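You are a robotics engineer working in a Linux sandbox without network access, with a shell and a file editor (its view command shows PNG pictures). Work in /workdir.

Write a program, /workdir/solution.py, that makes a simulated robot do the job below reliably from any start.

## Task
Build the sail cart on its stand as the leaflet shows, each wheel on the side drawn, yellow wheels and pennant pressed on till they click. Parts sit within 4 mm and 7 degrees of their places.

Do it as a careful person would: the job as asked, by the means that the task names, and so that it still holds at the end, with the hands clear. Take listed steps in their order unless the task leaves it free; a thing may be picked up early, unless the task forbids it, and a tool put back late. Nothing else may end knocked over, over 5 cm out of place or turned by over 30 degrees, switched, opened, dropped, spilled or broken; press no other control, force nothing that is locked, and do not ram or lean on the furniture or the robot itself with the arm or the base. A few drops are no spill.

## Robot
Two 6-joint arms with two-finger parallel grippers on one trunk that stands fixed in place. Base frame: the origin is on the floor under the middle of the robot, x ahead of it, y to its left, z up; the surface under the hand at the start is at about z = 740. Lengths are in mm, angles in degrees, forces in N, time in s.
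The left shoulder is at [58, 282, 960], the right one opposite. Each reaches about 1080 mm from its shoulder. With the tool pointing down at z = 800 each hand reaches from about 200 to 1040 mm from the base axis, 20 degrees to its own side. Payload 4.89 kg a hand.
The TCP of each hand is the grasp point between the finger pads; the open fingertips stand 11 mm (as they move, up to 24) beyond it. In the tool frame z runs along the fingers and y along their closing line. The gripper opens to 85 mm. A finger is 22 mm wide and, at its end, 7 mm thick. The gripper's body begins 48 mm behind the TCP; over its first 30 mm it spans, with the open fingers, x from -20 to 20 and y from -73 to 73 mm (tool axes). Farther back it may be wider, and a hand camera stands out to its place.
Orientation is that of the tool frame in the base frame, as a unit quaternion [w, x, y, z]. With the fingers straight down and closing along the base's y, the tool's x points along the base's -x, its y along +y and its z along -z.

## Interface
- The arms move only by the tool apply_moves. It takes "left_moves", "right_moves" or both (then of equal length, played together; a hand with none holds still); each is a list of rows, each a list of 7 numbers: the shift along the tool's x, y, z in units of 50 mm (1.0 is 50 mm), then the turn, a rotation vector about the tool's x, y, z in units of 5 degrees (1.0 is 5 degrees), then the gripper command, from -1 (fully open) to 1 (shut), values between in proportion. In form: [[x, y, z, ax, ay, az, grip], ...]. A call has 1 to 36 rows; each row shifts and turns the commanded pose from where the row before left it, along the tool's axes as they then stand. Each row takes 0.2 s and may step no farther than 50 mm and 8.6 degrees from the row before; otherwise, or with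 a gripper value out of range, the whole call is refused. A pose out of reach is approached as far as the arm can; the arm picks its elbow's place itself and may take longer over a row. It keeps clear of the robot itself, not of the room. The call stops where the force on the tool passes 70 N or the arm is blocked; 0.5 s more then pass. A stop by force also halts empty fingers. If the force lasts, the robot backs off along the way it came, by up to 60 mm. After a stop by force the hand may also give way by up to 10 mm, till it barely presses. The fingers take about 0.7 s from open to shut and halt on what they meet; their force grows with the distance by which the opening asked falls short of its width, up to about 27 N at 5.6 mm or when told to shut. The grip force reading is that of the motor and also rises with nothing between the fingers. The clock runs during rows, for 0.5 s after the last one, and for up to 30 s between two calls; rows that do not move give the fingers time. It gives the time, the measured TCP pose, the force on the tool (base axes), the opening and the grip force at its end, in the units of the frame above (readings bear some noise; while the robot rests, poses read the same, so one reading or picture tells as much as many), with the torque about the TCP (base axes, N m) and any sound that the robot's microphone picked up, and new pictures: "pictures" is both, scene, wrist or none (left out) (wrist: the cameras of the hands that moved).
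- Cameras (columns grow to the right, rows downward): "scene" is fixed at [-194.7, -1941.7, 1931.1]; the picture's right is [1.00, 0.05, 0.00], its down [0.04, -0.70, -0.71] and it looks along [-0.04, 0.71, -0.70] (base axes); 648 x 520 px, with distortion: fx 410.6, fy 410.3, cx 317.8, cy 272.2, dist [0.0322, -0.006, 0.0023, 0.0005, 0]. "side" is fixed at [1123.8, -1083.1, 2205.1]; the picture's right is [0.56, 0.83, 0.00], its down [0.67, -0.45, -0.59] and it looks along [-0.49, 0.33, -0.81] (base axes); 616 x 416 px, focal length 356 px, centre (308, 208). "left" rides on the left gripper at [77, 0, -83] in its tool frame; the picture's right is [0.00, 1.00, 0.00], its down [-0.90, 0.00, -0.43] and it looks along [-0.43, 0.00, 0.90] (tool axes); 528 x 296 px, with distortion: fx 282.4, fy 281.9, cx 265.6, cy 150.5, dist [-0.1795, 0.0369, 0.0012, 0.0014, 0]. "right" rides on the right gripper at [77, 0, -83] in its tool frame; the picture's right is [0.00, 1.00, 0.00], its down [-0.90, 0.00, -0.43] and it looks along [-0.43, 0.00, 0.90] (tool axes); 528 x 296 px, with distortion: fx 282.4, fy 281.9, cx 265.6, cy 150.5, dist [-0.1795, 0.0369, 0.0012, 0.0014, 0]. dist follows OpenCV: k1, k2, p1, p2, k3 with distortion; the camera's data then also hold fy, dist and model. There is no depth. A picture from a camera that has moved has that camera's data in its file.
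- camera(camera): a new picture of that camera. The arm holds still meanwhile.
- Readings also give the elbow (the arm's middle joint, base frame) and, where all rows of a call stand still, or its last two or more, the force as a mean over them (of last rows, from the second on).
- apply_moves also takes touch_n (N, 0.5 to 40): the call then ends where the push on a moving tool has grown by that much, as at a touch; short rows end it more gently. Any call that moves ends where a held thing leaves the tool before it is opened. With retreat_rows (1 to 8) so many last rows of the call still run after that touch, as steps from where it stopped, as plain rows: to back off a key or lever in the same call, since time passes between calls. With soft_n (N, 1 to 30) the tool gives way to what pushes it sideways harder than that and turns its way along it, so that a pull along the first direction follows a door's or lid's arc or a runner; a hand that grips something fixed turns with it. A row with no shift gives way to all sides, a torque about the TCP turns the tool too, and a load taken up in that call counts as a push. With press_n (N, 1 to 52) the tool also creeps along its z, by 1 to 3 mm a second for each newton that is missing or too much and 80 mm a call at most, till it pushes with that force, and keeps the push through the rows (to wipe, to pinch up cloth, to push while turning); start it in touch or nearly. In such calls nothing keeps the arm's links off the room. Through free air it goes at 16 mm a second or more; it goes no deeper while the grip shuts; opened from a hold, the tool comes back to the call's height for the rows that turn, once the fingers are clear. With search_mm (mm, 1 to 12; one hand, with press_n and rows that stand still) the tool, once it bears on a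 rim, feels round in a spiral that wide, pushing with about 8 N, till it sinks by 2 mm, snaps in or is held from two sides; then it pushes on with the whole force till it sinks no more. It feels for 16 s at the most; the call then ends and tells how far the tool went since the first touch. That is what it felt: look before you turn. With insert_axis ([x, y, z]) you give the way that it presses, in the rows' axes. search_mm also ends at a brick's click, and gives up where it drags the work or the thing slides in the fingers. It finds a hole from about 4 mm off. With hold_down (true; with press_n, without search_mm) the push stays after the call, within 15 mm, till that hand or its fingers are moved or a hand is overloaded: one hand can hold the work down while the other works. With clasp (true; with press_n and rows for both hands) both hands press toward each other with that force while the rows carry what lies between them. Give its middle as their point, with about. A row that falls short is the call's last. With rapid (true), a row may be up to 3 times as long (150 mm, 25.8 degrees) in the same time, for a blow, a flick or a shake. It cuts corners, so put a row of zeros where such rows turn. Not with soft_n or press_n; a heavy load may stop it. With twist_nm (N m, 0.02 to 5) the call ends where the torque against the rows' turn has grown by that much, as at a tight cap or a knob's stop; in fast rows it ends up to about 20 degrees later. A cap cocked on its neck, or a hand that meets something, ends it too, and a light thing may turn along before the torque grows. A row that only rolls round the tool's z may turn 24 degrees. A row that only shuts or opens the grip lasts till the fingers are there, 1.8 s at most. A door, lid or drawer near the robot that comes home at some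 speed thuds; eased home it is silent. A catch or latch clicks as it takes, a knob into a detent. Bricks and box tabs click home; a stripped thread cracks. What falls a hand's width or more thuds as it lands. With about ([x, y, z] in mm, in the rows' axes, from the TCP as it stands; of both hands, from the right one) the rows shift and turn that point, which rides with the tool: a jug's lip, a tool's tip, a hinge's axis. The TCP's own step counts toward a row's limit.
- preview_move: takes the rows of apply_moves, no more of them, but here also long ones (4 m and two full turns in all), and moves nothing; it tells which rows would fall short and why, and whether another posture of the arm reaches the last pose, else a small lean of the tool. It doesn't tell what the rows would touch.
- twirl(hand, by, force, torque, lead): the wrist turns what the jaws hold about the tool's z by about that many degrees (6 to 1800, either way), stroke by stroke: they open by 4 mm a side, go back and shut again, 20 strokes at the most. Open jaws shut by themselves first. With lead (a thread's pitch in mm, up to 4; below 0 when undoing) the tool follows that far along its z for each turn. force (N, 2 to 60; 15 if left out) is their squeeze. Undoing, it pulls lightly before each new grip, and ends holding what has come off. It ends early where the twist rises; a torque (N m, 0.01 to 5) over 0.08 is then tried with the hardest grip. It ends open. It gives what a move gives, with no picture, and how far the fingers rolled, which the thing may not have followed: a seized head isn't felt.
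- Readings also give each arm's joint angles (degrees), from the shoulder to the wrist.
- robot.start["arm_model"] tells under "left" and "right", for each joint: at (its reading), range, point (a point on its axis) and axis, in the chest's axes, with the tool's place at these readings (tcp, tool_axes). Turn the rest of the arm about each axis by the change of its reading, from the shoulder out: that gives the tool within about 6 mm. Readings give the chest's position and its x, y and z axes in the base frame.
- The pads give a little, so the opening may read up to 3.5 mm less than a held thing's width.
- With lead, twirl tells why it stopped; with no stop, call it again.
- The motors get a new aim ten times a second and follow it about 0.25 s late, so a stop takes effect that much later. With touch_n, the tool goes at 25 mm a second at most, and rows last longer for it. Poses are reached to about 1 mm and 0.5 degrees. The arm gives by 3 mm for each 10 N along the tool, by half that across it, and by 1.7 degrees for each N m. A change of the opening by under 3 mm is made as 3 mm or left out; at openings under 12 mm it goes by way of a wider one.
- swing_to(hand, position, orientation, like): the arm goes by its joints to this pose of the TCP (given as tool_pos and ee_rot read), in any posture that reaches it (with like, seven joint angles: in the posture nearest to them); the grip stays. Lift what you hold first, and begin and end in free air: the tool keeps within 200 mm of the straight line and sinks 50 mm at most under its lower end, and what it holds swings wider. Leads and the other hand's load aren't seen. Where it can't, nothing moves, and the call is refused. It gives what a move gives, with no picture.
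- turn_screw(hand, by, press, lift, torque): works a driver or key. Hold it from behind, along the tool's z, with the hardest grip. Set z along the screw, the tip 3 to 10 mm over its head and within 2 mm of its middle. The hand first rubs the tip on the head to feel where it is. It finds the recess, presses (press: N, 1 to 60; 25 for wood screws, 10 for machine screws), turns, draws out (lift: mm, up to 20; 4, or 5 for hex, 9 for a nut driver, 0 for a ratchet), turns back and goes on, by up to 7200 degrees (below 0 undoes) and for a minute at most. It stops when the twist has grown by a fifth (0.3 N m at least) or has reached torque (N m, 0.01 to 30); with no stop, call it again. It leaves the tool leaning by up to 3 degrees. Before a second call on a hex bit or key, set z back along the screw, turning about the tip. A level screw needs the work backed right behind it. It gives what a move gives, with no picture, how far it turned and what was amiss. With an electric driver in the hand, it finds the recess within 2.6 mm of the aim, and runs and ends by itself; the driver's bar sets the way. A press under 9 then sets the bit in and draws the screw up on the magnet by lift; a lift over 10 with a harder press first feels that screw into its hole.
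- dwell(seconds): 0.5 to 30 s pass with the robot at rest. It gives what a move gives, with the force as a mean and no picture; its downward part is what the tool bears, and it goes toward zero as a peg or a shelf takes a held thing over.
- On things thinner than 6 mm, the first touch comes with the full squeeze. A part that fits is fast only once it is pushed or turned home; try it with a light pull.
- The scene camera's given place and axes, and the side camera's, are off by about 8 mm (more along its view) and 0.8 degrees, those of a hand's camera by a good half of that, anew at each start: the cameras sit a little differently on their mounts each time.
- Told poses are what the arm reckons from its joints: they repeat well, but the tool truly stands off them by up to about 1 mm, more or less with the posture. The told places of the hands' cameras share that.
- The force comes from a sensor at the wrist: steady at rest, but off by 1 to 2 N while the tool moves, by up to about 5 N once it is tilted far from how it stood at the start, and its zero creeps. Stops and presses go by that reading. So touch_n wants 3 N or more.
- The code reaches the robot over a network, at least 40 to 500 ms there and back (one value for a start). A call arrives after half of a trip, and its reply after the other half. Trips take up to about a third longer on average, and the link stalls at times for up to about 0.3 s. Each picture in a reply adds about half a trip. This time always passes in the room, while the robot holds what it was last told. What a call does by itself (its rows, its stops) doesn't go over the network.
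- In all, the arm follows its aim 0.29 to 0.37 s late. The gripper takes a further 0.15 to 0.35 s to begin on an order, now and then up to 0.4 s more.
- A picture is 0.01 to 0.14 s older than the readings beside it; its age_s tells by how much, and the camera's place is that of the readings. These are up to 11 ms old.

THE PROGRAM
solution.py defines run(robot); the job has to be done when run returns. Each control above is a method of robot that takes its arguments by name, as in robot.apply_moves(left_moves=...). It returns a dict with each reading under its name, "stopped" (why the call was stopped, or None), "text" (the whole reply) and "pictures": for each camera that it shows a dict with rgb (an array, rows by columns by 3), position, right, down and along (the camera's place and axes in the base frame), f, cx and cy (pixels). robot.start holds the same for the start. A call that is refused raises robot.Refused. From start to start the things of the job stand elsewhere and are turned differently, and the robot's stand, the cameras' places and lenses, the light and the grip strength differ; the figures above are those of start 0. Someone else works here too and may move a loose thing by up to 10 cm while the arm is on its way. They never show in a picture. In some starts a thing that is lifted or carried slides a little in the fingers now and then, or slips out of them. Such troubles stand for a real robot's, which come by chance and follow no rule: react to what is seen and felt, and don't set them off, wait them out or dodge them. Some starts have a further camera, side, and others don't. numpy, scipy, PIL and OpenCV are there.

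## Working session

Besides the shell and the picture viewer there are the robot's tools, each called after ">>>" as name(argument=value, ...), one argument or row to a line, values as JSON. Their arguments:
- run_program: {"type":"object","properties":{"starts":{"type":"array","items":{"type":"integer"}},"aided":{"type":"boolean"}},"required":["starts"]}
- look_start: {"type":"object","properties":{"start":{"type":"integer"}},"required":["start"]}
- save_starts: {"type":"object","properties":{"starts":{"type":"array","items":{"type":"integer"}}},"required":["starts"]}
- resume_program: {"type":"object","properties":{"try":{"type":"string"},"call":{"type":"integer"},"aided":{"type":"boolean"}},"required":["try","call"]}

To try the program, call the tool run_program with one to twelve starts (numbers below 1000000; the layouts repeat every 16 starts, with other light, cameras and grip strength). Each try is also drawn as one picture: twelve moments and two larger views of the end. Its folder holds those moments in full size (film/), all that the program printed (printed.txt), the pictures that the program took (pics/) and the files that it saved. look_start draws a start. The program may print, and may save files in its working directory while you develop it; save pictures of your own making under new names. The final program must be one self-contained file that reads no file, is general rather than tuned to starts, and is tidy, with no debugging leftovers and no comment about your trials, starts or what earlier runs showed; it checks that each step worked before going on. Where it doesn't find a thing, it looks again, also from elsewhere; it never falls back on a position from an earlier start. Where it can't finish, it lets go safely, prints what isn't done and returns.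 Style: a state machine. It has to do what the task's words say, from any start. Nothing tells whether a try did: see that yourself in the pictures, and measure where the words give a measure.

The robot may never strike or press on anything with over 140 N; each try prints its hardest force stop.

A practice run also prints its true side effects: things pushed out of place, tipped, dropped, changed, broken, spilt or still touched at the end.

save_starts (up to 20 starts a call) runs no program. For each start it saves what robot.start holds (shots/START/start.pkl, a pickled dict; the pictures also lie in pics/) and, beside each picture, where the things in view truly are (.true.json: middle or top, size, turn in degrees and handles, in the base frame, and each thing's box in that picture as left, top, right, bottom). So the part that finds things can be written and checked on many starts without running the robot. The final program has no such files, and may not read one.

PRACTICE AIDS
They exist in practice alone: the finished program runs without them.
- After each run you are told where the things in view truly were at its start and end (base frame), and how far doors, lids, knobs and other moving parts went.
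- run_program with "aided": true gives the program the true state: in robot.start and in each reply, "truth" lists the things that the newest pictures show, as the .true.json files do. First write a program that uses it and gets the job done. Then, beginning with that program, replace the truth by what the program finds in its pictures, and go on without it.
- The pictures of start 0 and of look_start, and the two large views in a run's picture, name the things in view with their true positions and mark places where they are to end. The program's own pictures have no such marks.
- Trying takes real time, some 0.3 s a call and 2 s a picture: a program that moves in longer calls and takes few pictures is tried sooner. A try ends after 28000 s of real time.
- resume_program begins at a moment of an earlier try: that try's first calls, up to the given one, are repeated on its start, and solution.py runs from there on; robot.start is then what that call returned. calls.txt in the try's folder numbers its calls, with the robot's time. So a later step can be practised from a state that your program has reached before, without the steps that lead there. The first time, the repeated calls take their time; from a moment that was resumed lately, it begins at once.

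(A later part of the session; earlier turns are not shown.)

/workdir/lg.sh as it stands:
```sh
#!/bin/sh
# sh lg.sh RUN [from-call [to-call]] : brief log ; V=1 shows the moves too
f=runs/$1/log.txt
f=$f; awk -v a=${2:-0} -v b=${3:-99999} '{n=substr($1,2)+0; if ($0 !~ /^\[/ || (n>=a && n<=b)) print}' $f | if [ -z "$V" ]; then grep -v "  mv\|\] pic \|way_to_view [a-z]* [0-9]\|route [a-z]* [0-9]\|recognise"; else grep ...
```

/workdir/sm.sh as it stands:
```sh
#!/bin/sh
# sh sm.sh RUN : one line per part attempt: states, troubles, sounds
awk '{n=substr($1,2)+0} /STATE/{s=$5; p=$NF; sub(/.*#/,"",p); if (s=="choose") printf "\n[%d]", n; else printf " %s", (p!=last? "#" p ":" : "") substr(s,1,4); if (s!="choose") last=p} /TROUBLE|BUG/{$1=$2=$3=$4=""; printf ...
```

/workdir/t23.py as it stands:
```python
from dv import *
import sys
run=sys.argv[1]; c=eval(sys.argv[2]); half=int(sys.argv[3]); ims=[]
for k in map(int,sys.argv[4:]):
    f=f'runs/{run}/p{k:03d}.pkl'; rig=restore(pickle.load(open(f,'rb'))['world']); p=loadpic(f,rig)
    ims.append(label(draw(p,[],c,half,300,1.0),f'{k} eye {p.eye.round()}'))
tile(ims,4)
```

>>> run_program(
  starts=[100,101,102,103,104,105,106,107,108,109,110,111],
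)

```text
start 100: the program ran to its end; ended at 2214 s after 1181 calls; force stops 0; side effects: none; picture: runs/018_start100/film.png
truly, at the start (base frame, mm): wheel axle middle [765.0, 349.0, 803.0], turned 53.0 degrees; axle bead middle [770.0, 418.0, 757.0], turned 18.0 degrees; wheel axle middle [489.0, 78.0, 803.0], turned 99.0 degrees; axle bead middle [485.0, 292.0, 757.0], turned 104.0 degrees; cart mast middle [725.0, -95.0, 840.0], turned -90.0 degrees; striped sail middle [696.0, -215.0, 811.0], turned 180.0 degrees; cart seat middle [737.0, -35.0, 774.0], turned -139.0 degrees; cart nose middle [632.0, -216.0, 764.0], turned 92.0 degrees; cart wheel middle [661.0, 222.0, 757.0], turned -86.0 degrees; cart wheel middle [754.0, 98.0, 757.0], turned 120.0 degrees; mast pennant middle [759.0, -242.0, 756.0], turned 98.0 degrees; cart chassis middle [625.0, 95.0, 793.0], turned -90.0 degrees; sail cart leaflet middle [925.0, -12.0, 873.0], turned -90.0 degrees; sail cart board middle [625.0, 95.0, 766.0], turned -90.0 degrees
truly, at the end (base frame, mm): wheel axle middle [629.0, 157.0, 783.0], turned -93.0 degrees; axle bead middle [665.0, 36.0, 787.0], turned 104.0 degrees; wheel axle middle [629.0, 37.0, 783.0], turned -99.0 degrees; axle bead middle [664.0, 156.0, 787.0], turned 61.0 degrees; cart mast middle [616.0, 78.0, 880.0], turned -90.0 degrees; striped sail middle [613.0, 79.0, 899.0], turned -90.0 degrees; cart seat middle [626.0, 149.0, 816.0], turned -90.0 degrees; cart nose middle [628.0, 20.0, 806.0], turned -90.0 degrees; cart wheel middle [677.0, 36.0, 789.0], turned -88.0 degrees; cart wheel middle [678.0, 156.0, 789.0], turned 90.0 degrees; mast pennant middle [602.0, 65.0, 969.0], turned -90.0 degrees
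carry: the axle left the fingers
carry: the axle left the fingers
carry: the bead left the fingers
carry: the yellow wheel left the fingers
carry: the yellow wheel left the fingers
carry: the nose left the fingers

start 101: the program ran to its end; ended at 2384 s after 1279 calls; force stops 0; side effects: none; picture: runs/018_start101/film.png
truly, at the start (base frame, mm): wheel axle middle [532.0, 322.0, 797.0], turned -117.0 degrees; axle bead middle [888.0, 275.0, 757.0], turned 99.0 degrees; wheel axle middle [772.0, 237.0, 803.0], turned 123.0 degrees; axle bead middle [690.0, 218.0, 757.0], turned 64.0 degrees; cart mast middle [825.0, -145.0, 840.0], turned -90.0 degrees; striped sail middle [796.0, -265.0, 811.0], turned 180.0 degrees; cart seat middle [559.0, 21.0, 774.0], turned -34.0 degrees; cart nose middle [844.0, -265.0, 764.0], turned 88.0 degrees; cart wheel middle [831.0, 29.0, 757.0], turned -173.0 degrees; cart wheel middle [863.0, 407.0, 757.0], turned 73.0 degrees; mast pennant middle [606.0, -310.0, 756.0], turned -34.0 degrees; cart chassis middle [725.0, 45.0, 793.0], turned -90.0 degrees
truly, at the end (base frame, mm): wheel axle middle [731.0, -15.0, 783.0], turned -99.0 degrees; wheel axle middle [731.0, 105.0, 783.0], turned -94.0 degrees; axle bead middle [768.0, -15.0, 788.0], turned 86.0 degrees; cart mast middle [718.0, 27.0, 880.0], turned -90.0 degrees; striped sail middle [715.0, 27.0, 899.0], turned -90.0 degrees; cart seat middle [728.0, 97.0, 816.0], turned -90.0 degrees; cart nose middle [731.0, -32.0, 806.0], turned -90.0 degrees; cart wheel middle [780.0, -15.0, 790.0], turned 107.0 degrees; cart wheel middle [780.0, 105.0, 790.0], turned 89.0 degrees
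truly, parts that move: brown mailer front wall turns from 90 (shut) to 0 (open) degrees: 0 at the start, 0 to 0 on the way, 0 at the end; brown mailer right front ear turns from 90 (shut) to 0 (open) degrees: -0 at the start, -0 to -0 on the way, -0 at the end; brown mailer left front ear turns from 90 (shut) to 0 (open) degrees: -0 at the start, -0 to -0 on the way, -0 at the end
set_down: the seat left the fingers
carry: the axle left the fingers
insert: the axle left the fingers
carry: the axle left the fingers
carry: the yellow wheel left the fingers
carry: the seat left the fingers
carry: the seat left the fingers
carry: the nose left the fingers
carry: the sail left the fingers

start 102: the program ran to its end; ended at 1830 s after 974 calls; force stops 0; side effects: none; picture: runs/018_start102/film.png
truly, at the start (base frame, mm): wheel axle middle [596.0, 480.0, 803.0], turned -91.0 degrees; axle bead middle [804.0, 429.0, 757.0], turned 141.0 degrees; wheel axle middle [723.0, 256.0, 803.0], turned -156.0 degrees; axle bead middle [691.0, 425.0, 757.0], turned 148.0 degrees; cart mast middle [825.0, -95.0, 840.0], turned -90.0 degrees; striped sail middle [796.0, -215.0, 811.0], turned 180.0 degrees; cart seat middle [747.0, -104.0, 774.0], turned 151.0 degrees; cart nose middle [597.0, -229.0, 764.0], turned -53.0 degrees; cart wheel middle [882.0, 410.0, 757.0], turned -45.0 degrees; cart wheel middle [563.0, 159.0, 757.0], turned -166.0 degrees; mast pennant middle [852.0, -162.0, 756.0], turned -9.0 degrees; cart chassis middle [725.0, 95.0, 793.0], turned -90.0 degrees; sail cart board middle [725.0, 95.0, 766.0], turned -90.0 degrees
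truly, at the end (base frame, mm): wheel axle middle [724.0, 154.0, 780.0], turned -90.0 degrees; axle bead middle [760.0, 154.0, 780.0], turned -90.0 degrees; wheel axle middle [723.0, 34.0, 780.0], turned 90.0 degrees; cart mast middle [725.0, 76.0, 878.0], turned -90.0 degrees; striped sail middle [724.0, 77.0, 897.0], turned -90.0 degrees; cart seat middle [725.0, 147.0, 813.0], turned -91.0 degrees; cart nose middle [724.0, 17.0, 803.0], turned -91.0 degrees; cart wheel middle [773.0, 154.0, 780.0], turned 90.0 degrees; cart wheel middle [772.0, 34.0, 780.0], turned 90.0 degrees; mast pennant middle [725.0, 63.0, 968.0], turned -90.0 degrees
carry: the bead left the fingers
carry: the bead left the fingers
carry: the seat left the fingers
carry: the nose left the fingers
carry: the sail left the fingers
carry: the pennant left the fingers

start 103: the program ran to its end; ended at 3013 s after 1345 calls; force stops 0; side effects: none; picture: runs/018_start103/film.png
truly, at the start (base frame, mm): wheel axle middle [763.0, 116.0, 803.0], turned 36.0 degrees; axle bead middle [733.0, 445.0, 746.0], turned -149.0 degrees; wheel axle middle [548.0, 8.0, 803.0], turned 39.0 degrees; axle bead middle [595.0, 250.0, 757.0], turned -79.0 degrees; cart mast middle [775.0, -195.0, 840.0], turned -90.0 degrees; striped sail middle [746.0, -315.0, 811.0], turned -180.0 degrees; cart seat middle [512.0, -351.0, 774.0], turned -17.0 degrees; cart nose middle [563.0, -263.0, 765.0], turned -29.0 degrees; cart wheel middle [607.0, 372.0, 757.0], turned -105.0 degrees; cart wheel middle [531.0, 334.0, 757.0], turned 14.0 degrees; mast pennant middle [672.0, -277.0, 756.0], turned 41.0 degrees; cart chassis middle [675.0, -5.0, 793.0], turned -90.0 degrees; sail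 cart board middle [675.0, -5.0, 766.0], turned -90.0 degrees
truly, at the end (base frame, mm): wheel axle middle [679.0, -65.0, 783.0], turned -45.0 degrees; wheel axle middle [679.0, 55.0, 783.0], turned -72.0 degrees; axle bead middle [714.0, 55.0, 787.0], turned -77.0 degrees; cart mast middle [667.0, -23.0, 880.0], turned 0.0 degrees; striped sail middle [664.0, -22.0, 899.0], turned -90.0 degrees; cart seat middle [676.0, 48.0, 816.0], turned -90.0 degrees; cart nose middle [679.0, -82.0, 806.0], turned -90.0 degrees; cart wheel middle [728.0, -65.0, 789.0], turned 96.0 degrees; cart wheel middle [728.0, 55.0, 789.0], turned -87.0 degrees; mast pennant middle [653.0, -36.0, 969.0], turned -89.0 degrees
truly, parts that move: brown mailer front wall turns from 90 (shut) to 0 (open) degrees: 0 at the start, 0 to 0 on the way, 0 at the end
carry: the axle left the fingers
carry: the bead left the fingers
carry: the yellow wheel left the fingers
carry: the yellow wheel left the fingers
carry: the seat left the fingers
carry: the nose left the fingers
carry: the mast left the fingers
carry: the sail left the fingers
carry: the pennant left the fingers

start 104: the program ran to its end; ended at 2608 s after 1154 calls; force stops 0; side effects: none; picture: runs/018_start104/film.png
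truly, at the start (base frame, mm): wheel axle middle [531.0, 265.0, 803.0], turned -46.0 degrees; axle bead middle [612.0, 270.0, 757.0], turned 128.0 degrees; wheel axle middle [642.0, 328.0, 803.0], turned -19.0 degrees; axle bead middle [694.0, 108.0, 757.0], turned -64.0 degrees; cart mast middle [775.0, -195.0, 840.0], turned -90.0 degrees; striped sail middle [746.0, -315.0, 811.0], turned 180.0 degrees; cart seat middle [793.0, -63.0, 774.0], turned -91.0 degrees; cart nose middle [812.0, -289.0, 764.0], turned 64.0 degrees; cart wheel middle [751.0, 11.0, 757.0], turned 25.0 degrees; cart wheel middle [754.0, 411.0, 757.0], turned -35.0 degrees; mast pennant middle [786.0, -375.0, 756.0], turned -28.0 degrees; cart chassis middle [675.0, -5.0, 793.0], turned -90.0 degrees; sail cart board middle [675.0, -5.0, 766.0], turned -90.0 degrees
truly, at the end (base frame, mm): wheel axle middle [673.0, 53.0, 780.0], turned 89.0 degrees; wheel axle middle [672.0, -67.0, 780.0], turned -91.0 degrees; axle bead middle [710.0, 53.0, 780.0], turned 89.0 degrees; cart mast middle [675.0, -25.0, 878.0], turned 179.0 degrees; striped sail middle [674.0, -25.0, 897.0], turned -91.0 degrees; cart seat middle [675.0, 46.0, 813.0], turned -91.0 degrees; cart nose middle [674.0, -84.0, 803.0], turned -91.0 degrees; cart wheel middle [722.0, 53.0, 780.0], turned 89.0 degrees; cart wheel middle [721.0, -67.0, 780.0], turned -91.0 degrees; mast pennant middle [675.0, -38.0, 968.0], turned -90.0 degrees
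carry: the axle left the fingers
carry: the axle left the fingers
carry: the bead left the fingers
carry: the bead left the fingers
carry: the yellow wheel left the fingers
carry: the yellow wheel left the fingers
carry: the nose left the fingers
carry: the mast left the fingers
carry: the sail left the fingers
carry: the pennant left the fingers

start 105: the program ran to its end; ended at 2680 s after 1264 calls; force stops 0; side effects: none; picture: runs/018_start105/film.png
truly, at the start (base frame, mm): wheel axle middle [531.0, 134.0, 797.0], turned -87.0 degrees; axle bead middle [869.0, 167.0, 757.0], turned -94.0 degrees; wheel axle middle [614.0, -9.0, 803.0], turned 37.0 degrees; axle bead middle [836.0, 231.0, 757.0], turned -179.0 degrees; cart mast middle [825.0, -95.0, 840.0], turned -90.0 degrees; striped sail middle [796.0, -215.0, 811.0], turned 180.0 degrees; cart seat middle [829.0, 105.0, 774.0], turned 93.0 degrees; cart nose middle [671.0, -201.0, 765.0], turned -152.0 degrees; cart wheel middle [653.0, 480.0, 757.0], turned 45.0 degrees; cart wheel middle [755.0, 291.0, 757.0], turned 157.0 degrees; mast pennant middle [867.0, -244.0, 756.0], turned 91.0 degrees; cart chassis middle [725.0, 95.0, 793.0], turned -90.0 degrees; sail cart board middle [725.0, 95.0, 766.0], turned -90.0 degrees
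truly, at the end (base frame, mm): wheel axle middle [729.0, 136.0, 780.0], turned 88.0 degrees; axle bead middle [765.0, 135.0, 780.0], turned 88.0 degrees; wheel axle middle [726.0, 16.0, 780.0], turned -92.0 degrees; axle bead middle [762.0, 15.0, 780.0], turned -92.0 degrees; cart mast middle [728.0, 58.0, 878.0], turned 88.0 degrees; striped sail middle [729.0, 59.0, 897.0], turned -92.0 degrees; cart seat middle [730.0, 128.0, 813.0], turned -92.0 degrees; cart nose middle [727.0, -1.0, 803.0], turned -92.0 degrees; cart wheel middle [778.0, 134.0, 780.0], turned 88.0 degrees; cart wheel middle [775.0, 15.0, 780.0], turned -92.0 degrees
carry: the axle left the fingers
carry: the bead left the fingers
carry: the yellow wheel left the fingers
carry: the yellow wheel left the fingers
carry: the seat left the fingers
carry: the mast left the fingers
carry: the pennant left the fingers

start 106: the program ran to its end; ended at 2371 s after 1222 calls; force stops 0; side effects: none; picture: runs/018_start106/film.png
truly, at the start (base frame, mm): wheel axle middle [764.0, 517.0, 803.0], turned 76.0 degrees; axle bead middle [766.0, 399.0, 757.0], turned -59.0 degrees; wheel axle middle [879.0, 477.0, 803.0], turned 70.0 degrees; axle bead middle [839.0, 383.0, 757.0], turned -168.0 degrees; cart mast middle [875.0, -45.0, 840.0], turned -90.0 degrees; striped sail middle [846.0, -165.0, 811.0], turned 180.0 degrees; cart seat middle [655.0, -19.0, 774.0], turned -100.0 degrees; cart nose middle [650.0, -157.0, 764.0], turned -99.0 degrees; cart wheel middle [822.0, 312.0, 757.0], turned 157.0 degrees; cart wheel middle [845.0, 170.0, 757.0], turned -109.0 degrees; mast pennant middle [660.0, -211.0, 756.0], turned 18.0 degrees; cart chassis middle [775.0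, 145.0, 793.0], turned -90.0 degrees; sail cart board middle [775.0, 145.0, 766.0], turned -90.0 degrees
truly, at the end (base frame, mm): wheel axle middle [833.0, 114.0, 782.0], turned -40.0 degrees; wheel axle middle [747.0, 197.0, 793.0], turned -47.0 degrees; axle bead middle [772.0, 195.0, 757.0], turned 52.0 degrees; cart mast middle [873.0, -45.0, 840.0], turned -90.0 degrees; striped sail middle [844.0, -165.0, 811.0], turned -180.0 degrees; cart seat middle [653.0, -19.0, 774.0], turned -100.0 degrees; cart nose middle [648.0, -157.0, 764.0], turned -99.0 degrees; cart wheel middle [868.0, 148.0, 777.0], turned 130.0 degrees; cart wheel middle [744.0, 316.0, 757.0], turned -38.0 degrees; mast pennant middle [659.0, -211.0, 756.0], turned 18.0 degrees
carry: the bead left the fingers
carry: the bead left the fingers
carry: the yellow wheel left the fingers
carry: the yellow wheel left the fingers
carry: the right hand fell short
set_down: the right hand fell short
align: the yellow wheel is not seen in the hand
release: the right hand fell short
recover: the right hand fell short
carry: the right hand fell short
set_down: the right hand fell short
carry: the right hand fell short
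hand_over: the right hand fell short
Not done: yellow wheel, seat, nose, mast, sail, pennant

start 107: the program ran to its end; ended at 2061 s after 933 calls; force stops 0; side effects: none; picture: runs/018_start107/film.png
truly, at the start (base frame, mm): wheel axle middle [685.0, 330.0, 803.0], turned 16.0 degrees; axle bead middle [699.0, 249.0, 757.0], turned 3.0 degrees; wheel axle middle [592.0, 61.0, 803.0], turned 115.0 degrees; axle bead middle [591.0, 207.0, 757.0], turned 171.0 degrees; cart mast middle [825.0, -195.0, 840.0], turned -90.0 degrees; striped sail middle [796.0, -315.0, 811.0], turned 180.0 degrees; cart seat middle [592.0, -37.0, 774.0], turned 29.0 degrees; cart nose middle [567.0, -375.0, 764.0], turned -143.0 degrees; cart wheel middle [884.0, 328.0, 757.0], turned 132.0 degrees; cart wheel middle [842.0, -122.0, 757.0], turned 166.0 degrees; mast pennant middle [700.0, -340.0, 756.0], turned -136.0 degrees; cart chassis middle [725.0, -5.0, 793.0], turned -90.0 degrees; sail cart board middle [725.0, -5.0, 766.0], turned -90.0 degrees
truly, at the end (base frame, mm): wheel axle middle [723.0, -65.0, 780.0], turned 90.0 degrees; wheel axle middle [724.0, 55.0, 780.0], turned 90.0 degrees; axle bead middle [760.0, 55.0, 780.0], turned -90.0 degrees; cart mast middle [725.0, -23.0, 878.0], turned -91.0 degrees; striped sail middle [724.0, -22.0, 897.0], turned -91.0 degrees; cart seat middle [725.0, 48.0, 813.0], turned -90.0 degrees; cart nose middle [724.0, -82.0, 803.0], turned -90.0 degrees; cart wheel middle [773.0, 55.0, 780.0], turned -90.0 degrees; cart wheel middle [772.0, -65.0, 780.0], turned 90.0 degrees; mast pennant middle [725.0, -35.0, 968.0], turned -91.0 degrees
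carry: the axle left the fingers
carry: the bead left the fingers
hand_over: the bead has shifted in the hand
carry: the bead left the fingers
carry: the yellow wheel left the fingers
carry: the pennant left the fingers

start 108: the program ran to its end; ended at 1793 s after 868 calls; force stops 0; side effects: none; picture: runs/018_start108/film.png
truly, at the start (base frame, mm): wheel axle middle [697.0, 192.0, 803.0], turned -174.0 degrees; axle bead middle [731.0, 444.0, 757.0], turned -26.0 degrees; wheel axle middle [545.0, 167.0, 803.0], turned -60.0 degrees; axle bead middle [742.0, 405.0, 757.0], turned 36.0 degrees; cart mast middle [775.0, -145.0, 840.0], turned -90.0 degrees; striped sail middle [746.0, -265.0, 811.0], turned 180.0 degrees; cart seat middle [571.0, -109.0, 775.0], turned -73.0 degrees; cart nose middle [542.0, -319.0, 764.0], turned 177.0 degrees; cart wheel middle [540.0, 321.0, 757.0], turned -150.0 degrees; cart wheel middle [816.0, 196.0, 757.0], turned 178.0 degrees; mast pennant middle [813.0, -222.0, 756.0], turned -119.0 degrees; cart chassis middle [675.0, 45.0, 793.0], turned -90.0 degrees
truly, at the end (base frame, mm): wheel axle middle [673.0, -16.0, 780.0], turned 90.0 degrees; axle bead middle [710.0, 104.0, 780.0], turned 90.0 degrees; wheel axle middle [674.0, 104.0, 780.0], turned -90.0 degrees; cart mast middle [676.0, 26.0, 878.0], turned 89.0 degrees; striped sail middle [676.0, 27.0, 897.0], turned -91.0 degrees; cart seat middle [676.0, 97.0, 813.0], turned -90.0 degrees; cart nose middle [676.0, -34.0, 803.0], turned -90.0 degrees; cart wheel middle [723.0, 104.0, 780.0], turned 90.0 degrees; cart wheel middle [722.0, -16.0, 780.0], turned -90.0 degrees; mast pennant middle [675.0, 13.0, 968.0], turned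 -91.0 degrees
carry: the bead left the fingers
carry: the bead left the fingers
carry: the mast left the fingers
carry: the sail left the fingers
carry: the pennant left the fingers

start 109: the program ran to its end; ended at 1751 s after 997 calls; force stops 0; side effects: none; picture: runs/018_start109/film.png
truly, at the start (base frame, mm): wheel axle middle [762.0, 242.0, 803.0], turned -8.0 degrees; axle bead middle [668.0, 405.0, 757.0], turned 61.0 degrees; wheel axle middle [824.0, 128.0, 803.0], turned -28.0 degrees; axle bead middle [738.0, 145.0, 757.0], turned -116.0 degrees; cart mast middle [825.0, -145.0, 840.0], turned -90.0 degrees; striped sail middle [796.0, -265.0, 811.0], turned 180.0 degrees; cart seat middle [729.0, -137.0, 774.0], turned 130.0 degrees; cart nose middle [637.0, -287.0, 764.0], turned 55.0 degrees; cart wheel middle [689.0, 321.0, 757.0], turned 8.0 degrees; cart wheel middle [592.0, 101.0, 757.0], turned 98.0 degrees; mast pennant middle [560.0, -171.0, 755.0], turned -112.0 degrees; cart chassis middle [725.0, 45.0, 793.0], turned -90.0 degrees; sail cart board middle [725.0, 45.0, 766.0], turned -90.0 degrees
truly, at the end (base frame, mm): wheel axle middle [723.0, -15.0, 780.0], turned -90.0 degrees; axle bead middle [759.0, -15.0, 780.0], turned 90.0 degrees; wheel axle middle [723.0, 105.0, 780.0], turned -90.0 degrees; axle bead middle [760.0, 105.0, 780.0], turned 90.0 degrees; cart mast middle [725.0, 27.0, 878.0], turned -90.0 degrees; striped sail middle [725.0, 28.0, 897.0], turned -90.0 degrees; cart seat middle [725.0, 98.0, 813.0], turned -89.0 degrees; cart nose middle [725.0, -32.0, 803.0], turned -90.0 degrees; cart wheel middle [772.0, 105.0, 780.0], turned -90.0 degrees; cart wheel middle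 [772.0, -15.0, 780.0], turned -90.0 degrees; mast pennant middle [725.0, 14.0, 968.0], turned -90.0 degrees
truly, parts that move: brown mailer front wall turns from 90 (shut) to 0 (open) degrees: 0 at the start, 0 to 0 on the way, 0 at the end
carry: the axle left the fingers
carry: the axle left the fingers
carry: the bead left the fingers
carry: the yellow wheel left the fingers
carry: the nose left the fingers
carry: the pennant left the fingers

start 110: the program ran to its end; ended at 2030 s after 1069 calls; force stops 0; side effects: none; picture: runs/018_start110/film.png
truly, at the start (base frame, mm): wheel axle middle [593.0, 265.0, 803.0], turned -162.0 degrees; axle bead middle [545.0, 345.0, 746.0], turned -128.0 degrees; wheel axle middle [560.0, 49.0, 803.0], turned -15.0 degrees; axle bead middle [758.0, 537.0, 746.0], turned 1.0 degrees; cart mast middle [825.0, -95.0, 840.0], turned -90.0 degrees; striped sail middle [796.0, -215.0, 811.0], turned -180.0 degrees; cart seat middle [694.0, -96.0, 774.0], turned -111.0 degrees; cart nose middle [578.0, -171.0, 764.0], turned -101.0 degrees; cart wheel middle [844.0, 209.0, 757.0], turned -144.0 degrees; cart wheel middle [698.0, 502.0, 757.0], turned 44.0 degrees; cart chassis middle [725.0, 95.0, 793.0], turned -90.0 degrees; sail cart board middle [725.0, 95.0, 766.0], turned -90.0 degrees
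truly, at the end (base frame, mm): wheel axle middle [723.0, 157.0, 780.0], turned -89.0 degrees; axle bead middle [759.0, 157.0, 780.0], turned -89.0 degrees; wheel axle middle [724.0, 36.0, 780.0], turned 91.0 degrees; axle bead middle [760.0, 37.0, 780.0], turned -89.0 degrees; cart mast middle [725.0, 78.0, 878.0], turned 180.0 degrees; striped sail middle [726.0, 79.0, 897.0], turned -90.0 degrees; cart seat middle [724.0, 149.0, 813.0], turned -89.0 degrees; cart nose middle [726.0, 20.0, 803.0], turned -89.0 degrees; cart wheel middle [772.0, 37.0, 780.0], turned 91.0 degrees; cart wheel middle [771.0, 157.0, 780.0], turned 91.0 degrees
truly, parts that move: brown mailer right front ear turns from 90 (shut) to 0 (open) degrees: -0 at the start, -0 to -0 on the way, -0 at the end; brown mailer front wall turns from 90 (shut) to 0 (open) degrees: 0 at the start, 0 to 0 on the way, 0 at the end; brown mailer left front ear turns from 90 (shut) to 0 (open) degrees: -0 at the start, -0 to -0 on the way, -0 at the end
carry: the axle left the fingers
hand_over: the hands have no room for the hand-over
carry: the axle left the fingers
carry: the bead left the fingers
carry: the bead left the fingers
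carry: the yellow wheel left the fingers
carry: the nose left the fingers
carry: the mast left the fingers
carry: the sail left the fingers
carry: the pennant left the fingers

start 111: the program ran to its end; ended at 2197 s after 1026 calls; force stops 0; side effects: sc seat on the floor; picture: runs/018_start111/film.png
truly, at the start (base frame, mm): wheel axle middle [707.0, 152.0, 803.0], turned 110.0 degrees; axle bead middle [422.0, 379.0, 757.0], turned -30.0 degrees; wheel axle middle [652.0, -26.0, 803.0], turned -22.0 degrees; axle bead middle [560.0, 200.0, 757.0], turned 150.0 degrees; cart mast middle [675.0, -145.0, 840.0], turned -90.0 degrees; striped sail middle [646.0, -265.0, 811.0], turned -180.0 degrees; cart seat middle [379.0, -300.0, 765.0], turned 152.0 degrees; cart nose middle [585.0, -297.0, 764.0], turned -70.0 degrees; cart wheel middle [512.0, 435.0, 757.0], turned -39.0 degrees; cart wheel middle [646.0, 420.0, 757.0], turned 151.0 degrees; mast pennant middle [735.0, -198.0, 755.0], turned -11.0 degrees; cart chassis middle [575.0, 45.0, 793.0], turned -90.0 degrees; sail cart board middle [575.0, 45.0, 766.0], turned -90.0 degrees; sail cart leaflet middle [886.0, 76.0, 873.0], turned -93.0 degrees
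truly, at the end (base frame, mm): wheel axle middle [574.0, -14.0, 780.0], turned -90.0 degrees; axle bead middle [610.0, 106.0, 780.0], turned -90.0 degrees; wheel axle middle [573.0, 106.0, 780.0], turned 90.0 degrees; cart mast middle [675.0, -145.0, 840.0], turned -90.0 degrees; striped sail middle [646.0, -265.0, 811.0], turned -180.0 degrees; cart seat middle [529.0, -485.0, 22.0], turned 139.0 degrees; cart nose middle [585.0, -297.0, 764.0], turned -70.0 degrees; cart wheel middle [622.0, -14.0, 780.0], turned -90.0 degrees; cart wheel middle [622.0, 106.0, 780.0], turned 90.0 degrees; mast pennant middle [735.0, -198.0, 755.0], turned -11.0 degrees
carry: the axle left the fingers
carry: the axle left the fingers
carry: the yellow wheel left the fingers
carry: the seat left the fingers
Not done: seat, nose, mast, sail, pennant
```

```bash
cd /workdir; cp -r src bak/src_018; for s in 100 101 103; do echo == $s; sh sm.sh 018_start$s; grep "measure True" runs/018_start$s/log.txt | sed 's/ t[0-9]* w[0-9]*\]/]/; s/measure True.*cart/cart/; s/base.*//' | tr -s ' ' | tr '\n' ';' | cut -c1-1800; echo; done
```

```text
== 100
 #None:surv
[61] #0:insp plan pick carr <79 the axle left the fingers> reco
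[79] sear
[93] insp plan pick carr hand carr alig inse rele chec
[154] #1:insp plan pick carr hand carr <193 the axle left the fingers> reco
[193] sear
[208] insp plan pick carr alig inse rele chec
[251] #2:insp plan pick carr hand carr alig inse rele chec
[321] #3:insp plan pick carr <342 the bead left the fingers> reco
[342] sear
[355] insp plan pick set_
[375] insp plan pick carr alig inse rele chec
[425] #4:insp plan pick carr hand carr <465 the yellow wheel left the fingers> reco
[465] sear
[480] insp plan pick carr hand carr alig inse rele chec
[566] insp plan pick carr hand carr alig inse (snap) rele chec
[649] #5:insp plan pick carr hand carr <690 the yellow wheel left the fingers> reco
[690] sear
[703] insp plan pick carr hand carr alig inse rele chec
[791] sear
[806] insp plan pick carr hand carr alig inse (snap) rele chec revi cent revi
[893] #6:insp plan pick carr alig inse rele chec
[940] #7:insp plan pick carr <960 the nose left the fingers> reco
[960] sear
[973] insp plan pick carr alig inse rele chec
[1017] #8:insp plan pick carr alig inse rele chec
[1063] #9:insp plan pick carr alig inse rele chec
[1109] #10:insp plan pick carr hand carr alig inse (snap) rele chec revi
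[1179] fini ww2271]
[137] cart [-0.32 0.04 0.14 0.01 0.03 0.13];[154] cart [-1.15 0.03 -0.15 0.22 0.02 0.48];[232] cart [-0.92 -0.1 0.12 0.28 0.06 0.57];[251] cart [-0.41 0.68 0.25 -0.03 -0.08 -0.04];[294] cart [-0.21 0.28 0.31 -0.32 0.07 -0.1 ] ;[321] cart [-0.43 0.55 0.07 -0.05 -0.03 -0.25] ;[400] cart [-0.05 0.34 0.07 -0.01 0.01 -0.18] ;[425] cart [ 0.38 -0.06 0.13 -0.21 0.07 -0.08] ;[524] cart [ 0.17 -0.64 -0.05 0.06 -0.08 -0.04] ;[566] cart [-4.95 -0.73 2.8 7.01 0.21 2.6 ] ;[617] cart [-4.75 -1.14 2.52 6.87 0.02 2.45] ;[649] cart [-3.77 -0.08 2.78 7.15 0.08 2.11] ;[747] cart [-3.64 0.03 2.97 6.97 -0.06 2.15] ;[850] cart [-3.35 4.09 3.06 7.4 -0.18 0.52] ;[880] cart [-2.53 2.79 2.75 7.18 -0.13 -0.77] ;[921] cart [-1.22 3.45 2.71 7.49 -0.06 -0.62];[940] cart [-1.36 3.43 3.2 7.35 0.1 -0.37];[998] cart [-1.38 3.23 2.78 7.56 -0.1 -0.5 ];[1017] cart [-1.72 3.2 2.77 7.33 -0.25 -0.39];[1044] cart [-1.89 3.13 2.78 7.58 -0.09 -0.34];[1063] cart [-1.88 3.02 2.58 7.23 0. -0.2 ];[1090] cart [-1.88 3.02 2.58 7.23 0. -0.2 ] ;[1109] cart [-1.88 3.02 2.58 7.23 0. -0.2 ] ;[1153] cart [-1.88 3.02 2.58 7.23 0. -0.2 ] ;[1176] cart [-1.88 3.02 2.58 7.23 0. -0.2 ] ;

== 101
 #None:surv
[61] #6:insp plan pick set_ <77 the seat left the fingers> reco
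[77] sear
[90] #0:insp plan pick carr <106 the axle left the fingers> reco
[106] sear
[119] insp plan pick carr hand carr alig inse <174 the axle left the fingers> reco
[176] sear
[189] insp plan pick carr hand carr alig inse rele chec
[248] #1:insp plan pick carr <267 the axle left the fingers> reco
[267] sear
[280] insp plan pick carr hand carr alig inse rele chec
[337] #4:insp plan pick set_
[359] #2:insp plan pick carr hand carr alig inse rele chec
[430] #3:insp plan pick carr hand carr alig inse rele chec
[499] #4:insp plan pick carr hand carr <540 the yellow wheel left the fingers> reco
[540] sear
[553] insp plan pick carr hand carr alig inse rele chec
[636] insp plan pick carr hand carr alig inse (snap) rele chec
[720] #5:insp plan pick carr hand carr alig inse (snap) rele chec revi
[801] #6:insp plan pick carr <820 the seat left the fingers> reco
[820] sear
[833] insp plan pick carr <851 the seat left the fingers> reco
[851] sear
[864] insp plan pick carr hand carr alig inse rele chec
[925] #7:insp plan pick carr hand carr hand carr (thud) <982 the nose left the fingers> reco
[982] sear
[997] insp plan pick carr hand carr hand carr alig inse rele chec
[1078] #8:insp plan pick carr alig inse rele chec
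[1122] #9:insp plan pick carr (thud) <1141 the sail left the fingers> reco
[1141] sear
[1154] insp plan pick carr alig carr alig inse rele chec
[1207] #10:insp plan pick carr hand carr alig inse (snap) rele chec revi
[1277] fini ww2451]
[161] cart [ 0.19 0.26 0.51 0.57 0.18 -0.15];[231] cart [-0.81 -0.35 0.75 0.47 0.06 0.05];[248] cart [-0.86 -0.01 0.44 0.62 0.18 0.34];[322] cart [-0.46 -0.59 0.12 0.36 0.24 0.3 ];[337] cart [-0.55 0.17 0.01 0.34 0.14 0.2 ];[403] cart [-0.23 0.36 -0.33 0.14 0.21 -0.05] ;[430] cart [-0.38 0.45 0.5 0.26 0.23 0.22] ;[476] cart [-0.49 0.05 -0.48 0.22 -0.12 0.1 ] ;[499] cart [-0.67 0.37 -0.16 0.14 0.21 0.52] ;[598] cart [-0.6 0.25 -0.48 0.2 0.07 0.39] ;[633] cart [-0.49 3.06 2.88 7.52 0.22 1.67] ;[636] cart [-0.58 2.77 3.05 7.55 0.25 1.7 ] ;[688] cart [-0.79 2.78 2.25 7.69 0.11 1.57] ;[720] cart [ 0.84 3.7 2.84 7.62 -0.04 2.22] ;[766] cart [0.26 3.86 2.36 7.88 0.18 2. ] ;[798] cart [1.71 4.72 2.67 7.38 0.13 1.61] ;[908] cart [1.47 4.31 2.44 7.58 0.2 1.42];[925] cart [1.87 4.72 2.38 7.54 0.15 1.1 ];[1059] cart [ 1.5 4.84 2.85 7.51 -0.27 0.88];[1078] cart [1.17 5.13 3.09 7.52 0.02 0.87];[1101] cart [1.15 4.67 4.01 7.31 0.46 1.23];[1122] cart [0.54 3.65 2.41 6.74 0.42 0.37];[1177] cart [0.54 3.65 2.41 6.74 0.42 0.37] ;[1188] cart [0.54 3.65 2.41 6.74 0.42 0.37] ;[1207] cart [0.54 3.65 2.41 6.74 0.42 0.37] ;[1251] cart [0.54 3.65 2.41 6.74 0.42 0.37] ;[1274] cart [0.54 3.65 2.41 6.74 0.42 0.37] ;

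== 103
 #None:surv
[61] #0:insp plan pick carr hand carr <97 the axle left the fingers> reco
[97] sear
[112] insp plan pick carr alig inse rele chec
[155] #1:insp plan pick carr hand carr alig inse rele chec
[217] #2:insp plan pick set_
[239] insp plan pick carr <258 the bead left the fingers> reco
[258] sear
[271] insp plan pick carr hand carr alig inse rele chec
[340] #3:insp plan pick carr hand carr alig inse rele chec
[413] #4:insp plan pick carr <434 the yellow wheel left the fingers> reco
[434] sear
[447] insp plan pick carr hand carr alig inse (snap) rele chec
[521] #5:insp plan pick carr hand carr <559 the yellow wheel left the fingers> reco
[559] sear
[577] insp plan pick carr alig inse rele chec
[642] insp plan pick carr alig inse rele chec
[712] sear
[727] insp plan pick carr hand carr alig inse (snap) rele chec revi cent revi
[813] #6:insp plan pick carr <834 the seat left the fingers> reco
[834] sear
[849] insp plan pick carr hand carr alig inse rele chec
[911] #7:insp plan pick carr <932 the nose left the fingers> reco
[932] sear
[945] insp plan pick carr hand carr hand carr alig inse rele chec
[1023] #8:insp plan pick carr <1042 the mast left the fingers> reco
[1042] sear
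[1055] insp plan pick insp plan pick insp plan pick carr alig inse rele chec
[1121] #9:insp plan pick carr (thud) <1141 the sail left the fingers> reco
[1141] sear
[1154] insp plan pick carr alig inse rele chec
[1198] #10:insp plan pick carr hand carr <1235 the pennant left the fingers> reco
[1235] sear
[1250] insp plan pick set_
[1272] insp plan pick carr hand carr alig inse (snap) rele chec revi
[1343] fini ww2858]
[136] cart [-0.26 0.05 0.13 0.01 0.02 -0.69];[155] cart [ 0.39 0.27 0.41 -0.15 -0.02 -0.14];[198] cart [ 0.59 0.62 0.46 0.09 -0.12 -0.06];[217] cart [ 0.29 -0.01 -0.21 0.11 0.04 -0.38];[315] cart [ 0.5 0.14 0.33 -0.18 -0.04 -0.32] ;[340] cart [ 0.27 -0.15 -0.18 0.1 -0.02 -0.34] ;[386] cart [ 0.27 -0.36 0.44 -0.09 -0.1 -0.38] ;[413] cart [ 0.64 -0.17 -0.12 0. -0.03 0.38] ;[492] cart [ 0.27 -0.16 -0.25 0.06 0.03 0.41] ;[521] cart [-1.13 -0.23 0.22 -0.21 0.04 0.47] ;[600] cart [-1.05 -0.33 0.22 0.1 -0.09 0.3 ] ;[639] cart [ 0.47 -0.56 -0.2 0.02 -0.04 -0.51] ;[642] cart [ 0.44 -0.57 -0.1 0.06 -0.04 -0.49] ;[670] cart [ 0.36 -0.9 0.29 -0.13 -0.07 -0.23] ;[770] cart [ 3.5 0.44 3.07 6.69 -0.13 -0.93] ;[800] cart [ 4.25 0.68 2.49 6.89 0. -0.56] ;[892] cart [ 0.72 0.13 2.87 6.81 -0.16 -0.16];[911] cart [ 1.06 -0.02 2.35 6.5 -0.08 -0.17];[1008] cart [ 0.98 -0.29 2.37 6.76 -0.15 -0.16];[1023] cart [ 0.72 -0.38 2.16 6.65 -0.12 -0.12];[1102] cart [ 0.83 0.19 2.53 6.75 -0.07 0.62];[1121] cart [ 0.7 0.32 2.8 7.15 -0.03 0.54];[1179] cart [ 0.7 0.32 2.8 7.15 -0.03 0.54] ;[1198] cart [ 0.7 0.32 2.8 7.15 -0.03 0.54] ;[1317] cart [ 0.7 0.32 2.8 7.15 -0.03 0.54] ;[1340] cart [ 0.7 0.32 2.8 7.15 -0.03 0.54] ;
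```

```bash
cd /workdir; V=1 W=230 sh lg.sh 018_start100 462 570 | grep -v "pic \|mv . [0-9][0-9] \[" | cut -c1-210
```

```text
[463] INJECT yellow wheel [678.5 122.1 843.1] z[0.7 0.71 0.05] x[ 0.64 -0.65 0.41] stand [-31.81 58.33 44.45]
[464] mv r 1 [686.07 123.44 854.69] err [ 0.01 -0.01 0. ] 0.2 F [-0.3 0.8 -0.1] op 59.6
[465] mv r 2 [686.07 123.44 854.69] err [ 0.01 -0.01 0. ] 0.2 F [-0.7 0.7 -0.1] op 59.6
[465] TROUBLE the yellow wheel left the fingers
[465] STATE recover yellow wheel#4
[465] STATE choose yellow wheel#4
[465] STATE search yellow wheel#4
[468] mv l 1 [ 340.33 397.76 1201.63] err [ 0.22 -1.17 1.31] 0.2 F [ 0.3 -0.1 -0.4] op 84.8
[473] mv l 6 [784.13 128.66 942.23] err [-0.58 -0.34 -0.44] 0.3 F [ 0.2 -1. -0.1] op 84.8
[474] recognise yellow wheel 0.94 [728.2 145.9 750.6] z[-0.01 -0. 1. ] x[1. 0. 0.01] (0.3s)
[476] mv l 5 [769.33 147.66 819.33] err [-0.7 -0.04 0.51] 0.3 F [-0.2 -1.6 0. ] op 84.8
[480] relocate yellow wheel 0.92 [728.1 145.7 751. ] z[0.01 0. 1. ] x[ 1. 0. -0.01] (0.2s)
[480] moved [ 0.09 -0.16 0.4 ] [-0.41 0.91 -0. ] [97, 98]
[480] STATE choose yellow wheel#4
[480] STATE inspect yellow wheel#4
[482] mv l 3 [743.13 198.86 806.73] err [-0.14 0.23 -0.66] 0.1 F [ 0.1 0.4 -1.1] op 84.8
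[486] relocate yellow wheel 0.85 [727.9 145.5 751.1] z[0.01 0. 1. ] x[ 1. -0.04 -0.01] (0.3s)
[486] moved [-0.19 -0.12 0.11] [ 0.02 0.08 -0. ] [99, 100]
[486] STATE plan yellow wheel#4
[486] plan_pick yellow wheel r (0, 4.5, 0) w52 z[ 0. 0. -1.] c1.0 lean0 (3.4s)
[486] STATE pick yellow wheel#4
[489] mv r 1 [ 339.27 -399.26 1199.89] err [-0.32 0.32 0.05] 0.1 F [ 0.1 0. -0.5] op 65.6
[492] still_there yellow wheel True (0.0s)
[492] relocate yellow wheel 0.87 [727.9 145.6 751.1] z[0.01 0. 1. ] x[ 1. -0.04 -0.01] (0.1s)
[492] moved [-0.01 0.1 -0.02] [ 0.04 -0. -0. ] [101, 99, 100]
[493] mv r 6 {'touch_n': 10} [728.37 145.34 785.19] err [ 0.19 -0.38 -0.48] 0.2 F [ 0.4 0. -0.2] op 65.6
[494] mv r 4 {'touch_n': 8} [728.57 145.04 773.39] err [ 0.48 -0.65 -0.28] 0.2 F [ 0.1 -0.5 -1. ] op 65.6
[495] mv r 1 [728.27 145.34 773.99] err [ 0.18 -0.35 0.32] 0.2 F [ 0.3 -0.1 2.1] op 52.0
[496] mv r 4 [728.17 145.04 793.69] err [ 0.08 -0.65 0.02] 0.2 F [ 0. 0.7 -0.4] op 52.0
[496] STATE carry yellow wheel#4
[496] plan_carry yellow wheel ('r (0, 4.5, 0) w52 z[-0. -0. -1.] c0.0 lean1', 'l (0, 9, 0) w52 z[1. 0. 0.] c0.0 lean1') (1.6s)
[498] STATE hand_over yellow wheel#4
[502] relocate yellow wheel 0.81 [672.5 247. 791.7] z[ 0.45 -0.58 0.68] x[-0.75 -0.65 -0.06] (0.1s)
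[502] moved [-0.92 -0.78 -0.91] [-0.07 1.26 0. ] [102, 103]
[503] mv l 1 [619.53 241.96 842.83] err [-0.15 -0.41 -0.34] 0.1 F [1.7 2.2 2.6] op 62.0
[507] relocate yellow wheel 0.79 [672. 247. 791.7] z[ 0.44 -0.59 0.67] x[-0.76 -0.65 -0.07] (0.8s)
[507] moved [ 0.47 -0.12 0.06] [-0.46 -0.42 0.01] [104, 105, 103]
[508] mv l 3 [667.93 259.16 814.73] err [-0.12 -0.05 -0.02] 0.2 F [ 0.4 1. -0.5] op 62.0
[509] mv l 6 {'touch_n': 5} [671.53 250.86 804.13] err [-0.24 0.48 -0.4 ] 0.3 F [ 0.1 1.7 -0.2] op 62.0
[510] mv l 1 [671.33 250.86 804.33] err [-0.44 0.48 -0.2 ] 0.2 F [-0.5 2.2 0. ] op 51.6
[511] mv r 1 [680.97 234.34 807.69] err [-0.06 -0.6 0.18] 0.1 F [-0.9 0.9 0.1] op 60.8
[512] mv r 6 [697.87 212.04 833.69] err [ 0.49 -0.42 0.27] 0.1 F [-0.3 0.5 0.2] op 60.8
[512] STATE carry yellow wheel#4
[514] plan_carry yellow wheel ('l (0, 9, 0) w52 z[0.3 1. 0. ] c0.0 lean1', None) (0.0s)
[516] STATE align yellow wheel#4
[517] mv r 1 [ 341.27 -400.86 1199.09] err [ 0.73 -0.43 -0.4 ] 0.1 F [ 0.7 -0.1 -0.3] op 84.8
[524] creep 0.1
[524] relocate axle 0.68 [569.5 34.5 779.7] z[1. 0. 0.02] x[ 0. -1. 0.01] (0.9s)
[524] moved [-1.27 -0.1 -0.38] [-0. -0.02 0.1 ] [106, 107, 108]
[524] relocate yellow wheel 0.79 [683.7 35.2 781.6] z[1. 0. 0.01] x[ 0.01 -0.96 -0.27] (0.8s)
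[524] moved [ 0.39 0.11 -0.09] [0. 0.33 0.05] [106, 107, 108]
[524] measure True [-0.06 0.58 19.42 -0.45 0.03 0. ] cart [ 0.17 -0.64 -0.05 0.06 -0.08 -0.04] base [-0.23 1.23 -1.15 1.25 -0.01 0. ]
[524] STATE insert yellow wheel#4
[524] short 19.4
[524] presses axle ['r -45 w0 z[-0.7 0. 0.7] c0.6 lean45', 'r 45 w0 z[0.7 0. 0.7] c0.6 lean45'] (0.3s)
[525] mv r 1 [634.07 -39.76 833.89] err [ 0.01 -0.25 -0.19] 0.1 F [-0.2 -0.2 -1. ] op 0.0
[529] mv r 4 [542.77 34.54 789.19] err [ 0.56 -0.27 0.1 ] 0.2 F [ 0.8 -0.4 -1.8] op 0.0
[530] mv r 3 {'touch_n': 5} [545.37 35.04 788.99] err [-0.07 0.36 -0.15] 0.1 F [ 1. -0.7 -2. ] op 0.0
[531] mv l 2 [689.43 34.36 793.43] err [-0.32 -0.34 -0.71] 0.1 F [0.5 0.1 0. ] op 51.6
[532] mv l 2 [686.23 33.86 794.63] err [ 0.38 -0.81 0.58] 0.0 F [ 0. -0.2 -0.1] op 51.6
[533] mv l 2 [685.03 34.56 793.83] err [ 0.37 -0.11 -0.2 ] 0.0 F [ 0.5 -0.2 0.5] op 51.6
[534] mv l 2 [683.83 35.16 793.63] err [ 0.37 0.49 -0.37] 0.0 F [ 0.6 -0.4 -0.2] op 51.6
[535] mv l 2 [681.73 35.16 794.43] err [-0.53 0.49 0.46] 0.0 F [ 0.4 0. -0.2] op 51.6
[536] mv l 2 [683.23 34.86 794.23] err [-0.23 0.19 0.23] 0.0 F [ 0.2 0. -0.1] op 51.6
[537] mv l 2 [682.43 34.46 794.13] err [ 0.17 -0.21 0.16] 0.0 F [ 0.2 -0.1 0. ] op 51.6
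[538] mv l 2 [683.33 34.86 794.13] err [-0.13 0.19 0.13] 0.0 F [-0.4 -0.5 -0.2] op 51.6
[539] mv l 2 [682.33 34.36 793.23] err [ 0.07 -0.31 -0.74] 0.0 F [ 0. 0.3 -0.2] op 51.6
[539] short 11.1
[540] mv l 7 {'touch_n': 3.5} [679.03 34.76 793.23] err [ 3.8 0.25 -0.21] 0.0 F [ 1.2 0.3 -0.3] op 51.6
[540] TEXT stopped in row 5 (left hand): the force on the tool changed by as much as was asked
[540] short 7.8
[541] mv l 4 {'touch_n': 4.5} [677.53 34.86 793.43] err [2.26 0.1 0.29] 0.0 F [ 0.7 -0.3 -0.2] op 51.6
[541] TEXT stopped in row 4 (left hand): the force on the tool changed by as much as was asked
[541] short 6.3
[542] mv l 6 {'touch_n': 6} [675.13 34.76 793.83] err [ 4.16 -0.09 0.55] 0.4 F [ 1. -0.1 -0.6] op 51.6
[542] TEXT stopped in row 6 (left hand): the force on the tool changed by as much as was asked
[542] short 3.9
[543] mv l 3 [675.33 34.86 794.63] err [2.4 0.1 0.85] 0.2 F [ 6.8 -0.2 0. ] op 51.6
[543] mv r 3 [541.27 35.54 788.29] err [-6.37 0.86 -0.9 ] 0.6 F [-5.5 -0.5 -2.5] op 0.0
[544] mv l 3 [675.33 35.46 795.73] err [4.6 0.71 2. ] 0.7 F [13.2 -0.5 1. ] op 51.6
[544] mv r 3 [541.47 35.84 787.89] err [-8.37 1.16 -1.36] 0.7 F [-11.1 -0.3 -2.4] op 0.0
[545] mv l 3 [675.23 35.16 796.43] err [6.7 0.41 2.75] 0.8 F [18.9 0.2 1.7] op 51.6
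[545] mv r 3 [541.97 36.14 787.49] err [-10.07 1.45 -1.81] 1.1 F [-17.4 -0.4 -2.4] op 0.0
[546] mv l 3 [674.53 35.46 797.73] err [8.2 0.71 4.1 ] 1.2 F [24.3 0.2 1.7] op 51.6
[546] mv r 3 [541.57 36.44 787.09] err [-12.67 1.75 -2.26] 1.4 F [-22.8 -0.7 -2. ] op 0.0
[547] mv l 3 [671.43 35.56 797.83] err [7.3 0.81 4.25] 1.2 F [22. 0.3 2.2] op 51.6
[547] mv r 3 [544.77 35.94 786.99] err [-11.67 1.25 -2.41] 1.2 F [-21. -1.1 -1.9] op 0.0
[548] mv l 3 [669.23 34.96 797.23] err [7.3 0.22 3.7 ] 1.0 F [21.2 0.1 1.8] op 51.6
[548] mv r 3 [547.77 35.94 787.19] err [-10.87 1.24 -2.26] 1.2 F [-20.3 -0.3 -1.8] op 0.0
[549] mv l 3 [665.13 35.66 796.33] err [5.4 0.92 2.85] 0.7 F [14.7 2.8 3.5] op 51.6
[549] mv r 3 [555.97 35.44 787.99] err [-4.87 0.74 -1.51] 0.5 F [-3. -2. -1.8] op 0.0
[550] mv l 3 [665.03 35.66 796.43] err [7.5 0.92 3. ] 1.0 F [22. 1.5 2.3] op 51.2
[550] mv r 3 [556.37 35.34 787.99] err [-6.67 0.64 -1.56] 0.8 F [-9. -3.3 -2. ] op 0.0
[551] mv l 3 [665.03 35.66 796.53] err [9.69 0.92 3.15] 1.2 F [28.9 0.5 0.7] op 51.2
[551] mv r 3 [556.57 34.94 787.59] err [-8.67 0.24 -2.01] 1.0 F [-15.5 -4.5 -1.6] op 0.0
[552] mv l 3 [664.73 35.76 796.63] err [11.59 1.03 3.3 ] 1.5 F [35.6 0.1 -1.1] op 51.2
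[552] mv r 3 [556.67 34.94 787.19] err [-10.77 0.23 -2.46] 1.1 F [-22.4 -6.9 -1.9] op 0.0
[553] mv l 3 [664.03 36.46 796.63] err [13.09 1.73 3.35] 1.5 F [41.1 -0.3 -2.2] op 51.2
[553] mv r 3 [556.27 35.14 787.09] err [-13.37 0.43 -2.61] 1.4 F [-29.8 -6.7 -2. ] op 0.0
[554] mv l 2 [664.53 36.56 796.53] err [ 0. 0.1 -0.11] 0.4 F [ 0.8 0.2 -0.2] op 51.2
[554] mv r 2 [552.27 35.54 785.39] err [-3.5 0.4 -1.69] 0.0 F [ 1.9 -0.4 -1.5] op 0.0
[554] STATE release yellow wheel#4
[554] short -6.3
[555] mv l 1 [664.63 36.66 796.63] err [ 0.1 0.2 -0.01] 0.1 F [1. 0.1 0. ] op 59.6
[556] mv l 6 [663.13 36.06 834.83] err [ 0.73 -0.26 0.25] 0.1 F [ 0. 0.1 -0.5] op 59.6
[557] mv r 3 [526.87 35.24 788.49] err [-3.47 0.62 -0.55] 0.4 F [ 1. -1.2 -2.3] op 0.0
[557] STATE check yellow wheel#4
[563] creep -5.0
[563] relocate yellow wheel 0.29 [675.2 32.9 776. ] z[ 1. -0.03 0. ] x[-0.03 -1. -0.07] (2.8s)
[563] recognise yellow wheel 0.48 [695.2 31.5 756.9] z[-0.61 0.44 0.65] x[ 0.37 -0.57 0.73] (2.6s)
[563] moved [0. 0. 0.] [0. 0. 0.] [109, 110]
[563] measure False [-0. -0. 0. 0. -0. 0.] cart [-4.99 -0.84 2.52 6.9 0.24 2.65] base [-0.23 1.23 0. 1.25 -0.01 0. ]
[566] creep -5.0
[566] relocate yellow wheel 0.37 [681.6 32.2 770.9] z[ 0.99 -0.11 0.08] x[-0.11 -0.99 -0.04] (1.0s)
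[566] recognise yellow wheel 0.77 [698.8 33.8 750.5] z[-0.01 0.02 1. ] x[ 0.66 -0.75 0.02] (1.1s)
[566] moved [ 22.85 -8.51 -33.32] [ 3.63 -82.21 1.74] [109, 110, 111]
[566] measure True [ 9.6 42.9 22.95 81.24 -0.59 -0. ] cart [-4.95 -0.73 2.8 7.01 0.21 2.6 ] base [-0.23 1.23 0. 1.25 -0.01 0. ]
[566] STATE choose yellow wheel#4
[566] STATE inspect yellow wheel#4
[567] mv l 1 [645.03 9.96 850.13] err [ 0.02 -0.06 0.17] 0.1 F [1.4 0.3 2.2] op 85.2
[569] mv l 6 [656.23 12.86 815.33] err [-0.69 0.02 0.3 ] 0.2 F [0.7 0.9 1.8] op 85.2
```

```bash
cd /workdir; python3 t23.py 018_start100 "(728,145.5,760)" 70 95 96 97 98 99 100 101; cp v/a.png v/a1.png; python3 t23.py 018_start100 "(698.8,33.8,760)" 70 111 112 113 114; python3 -c "
import cv2,numpy as np
cv2.imwrite('/workdir/v/a.png',np.vstack([cv2.imread('/workdir/v/a1.png'),cv2.imread('/workdir/v/a.png')]))"
```

```text
(no output)
```

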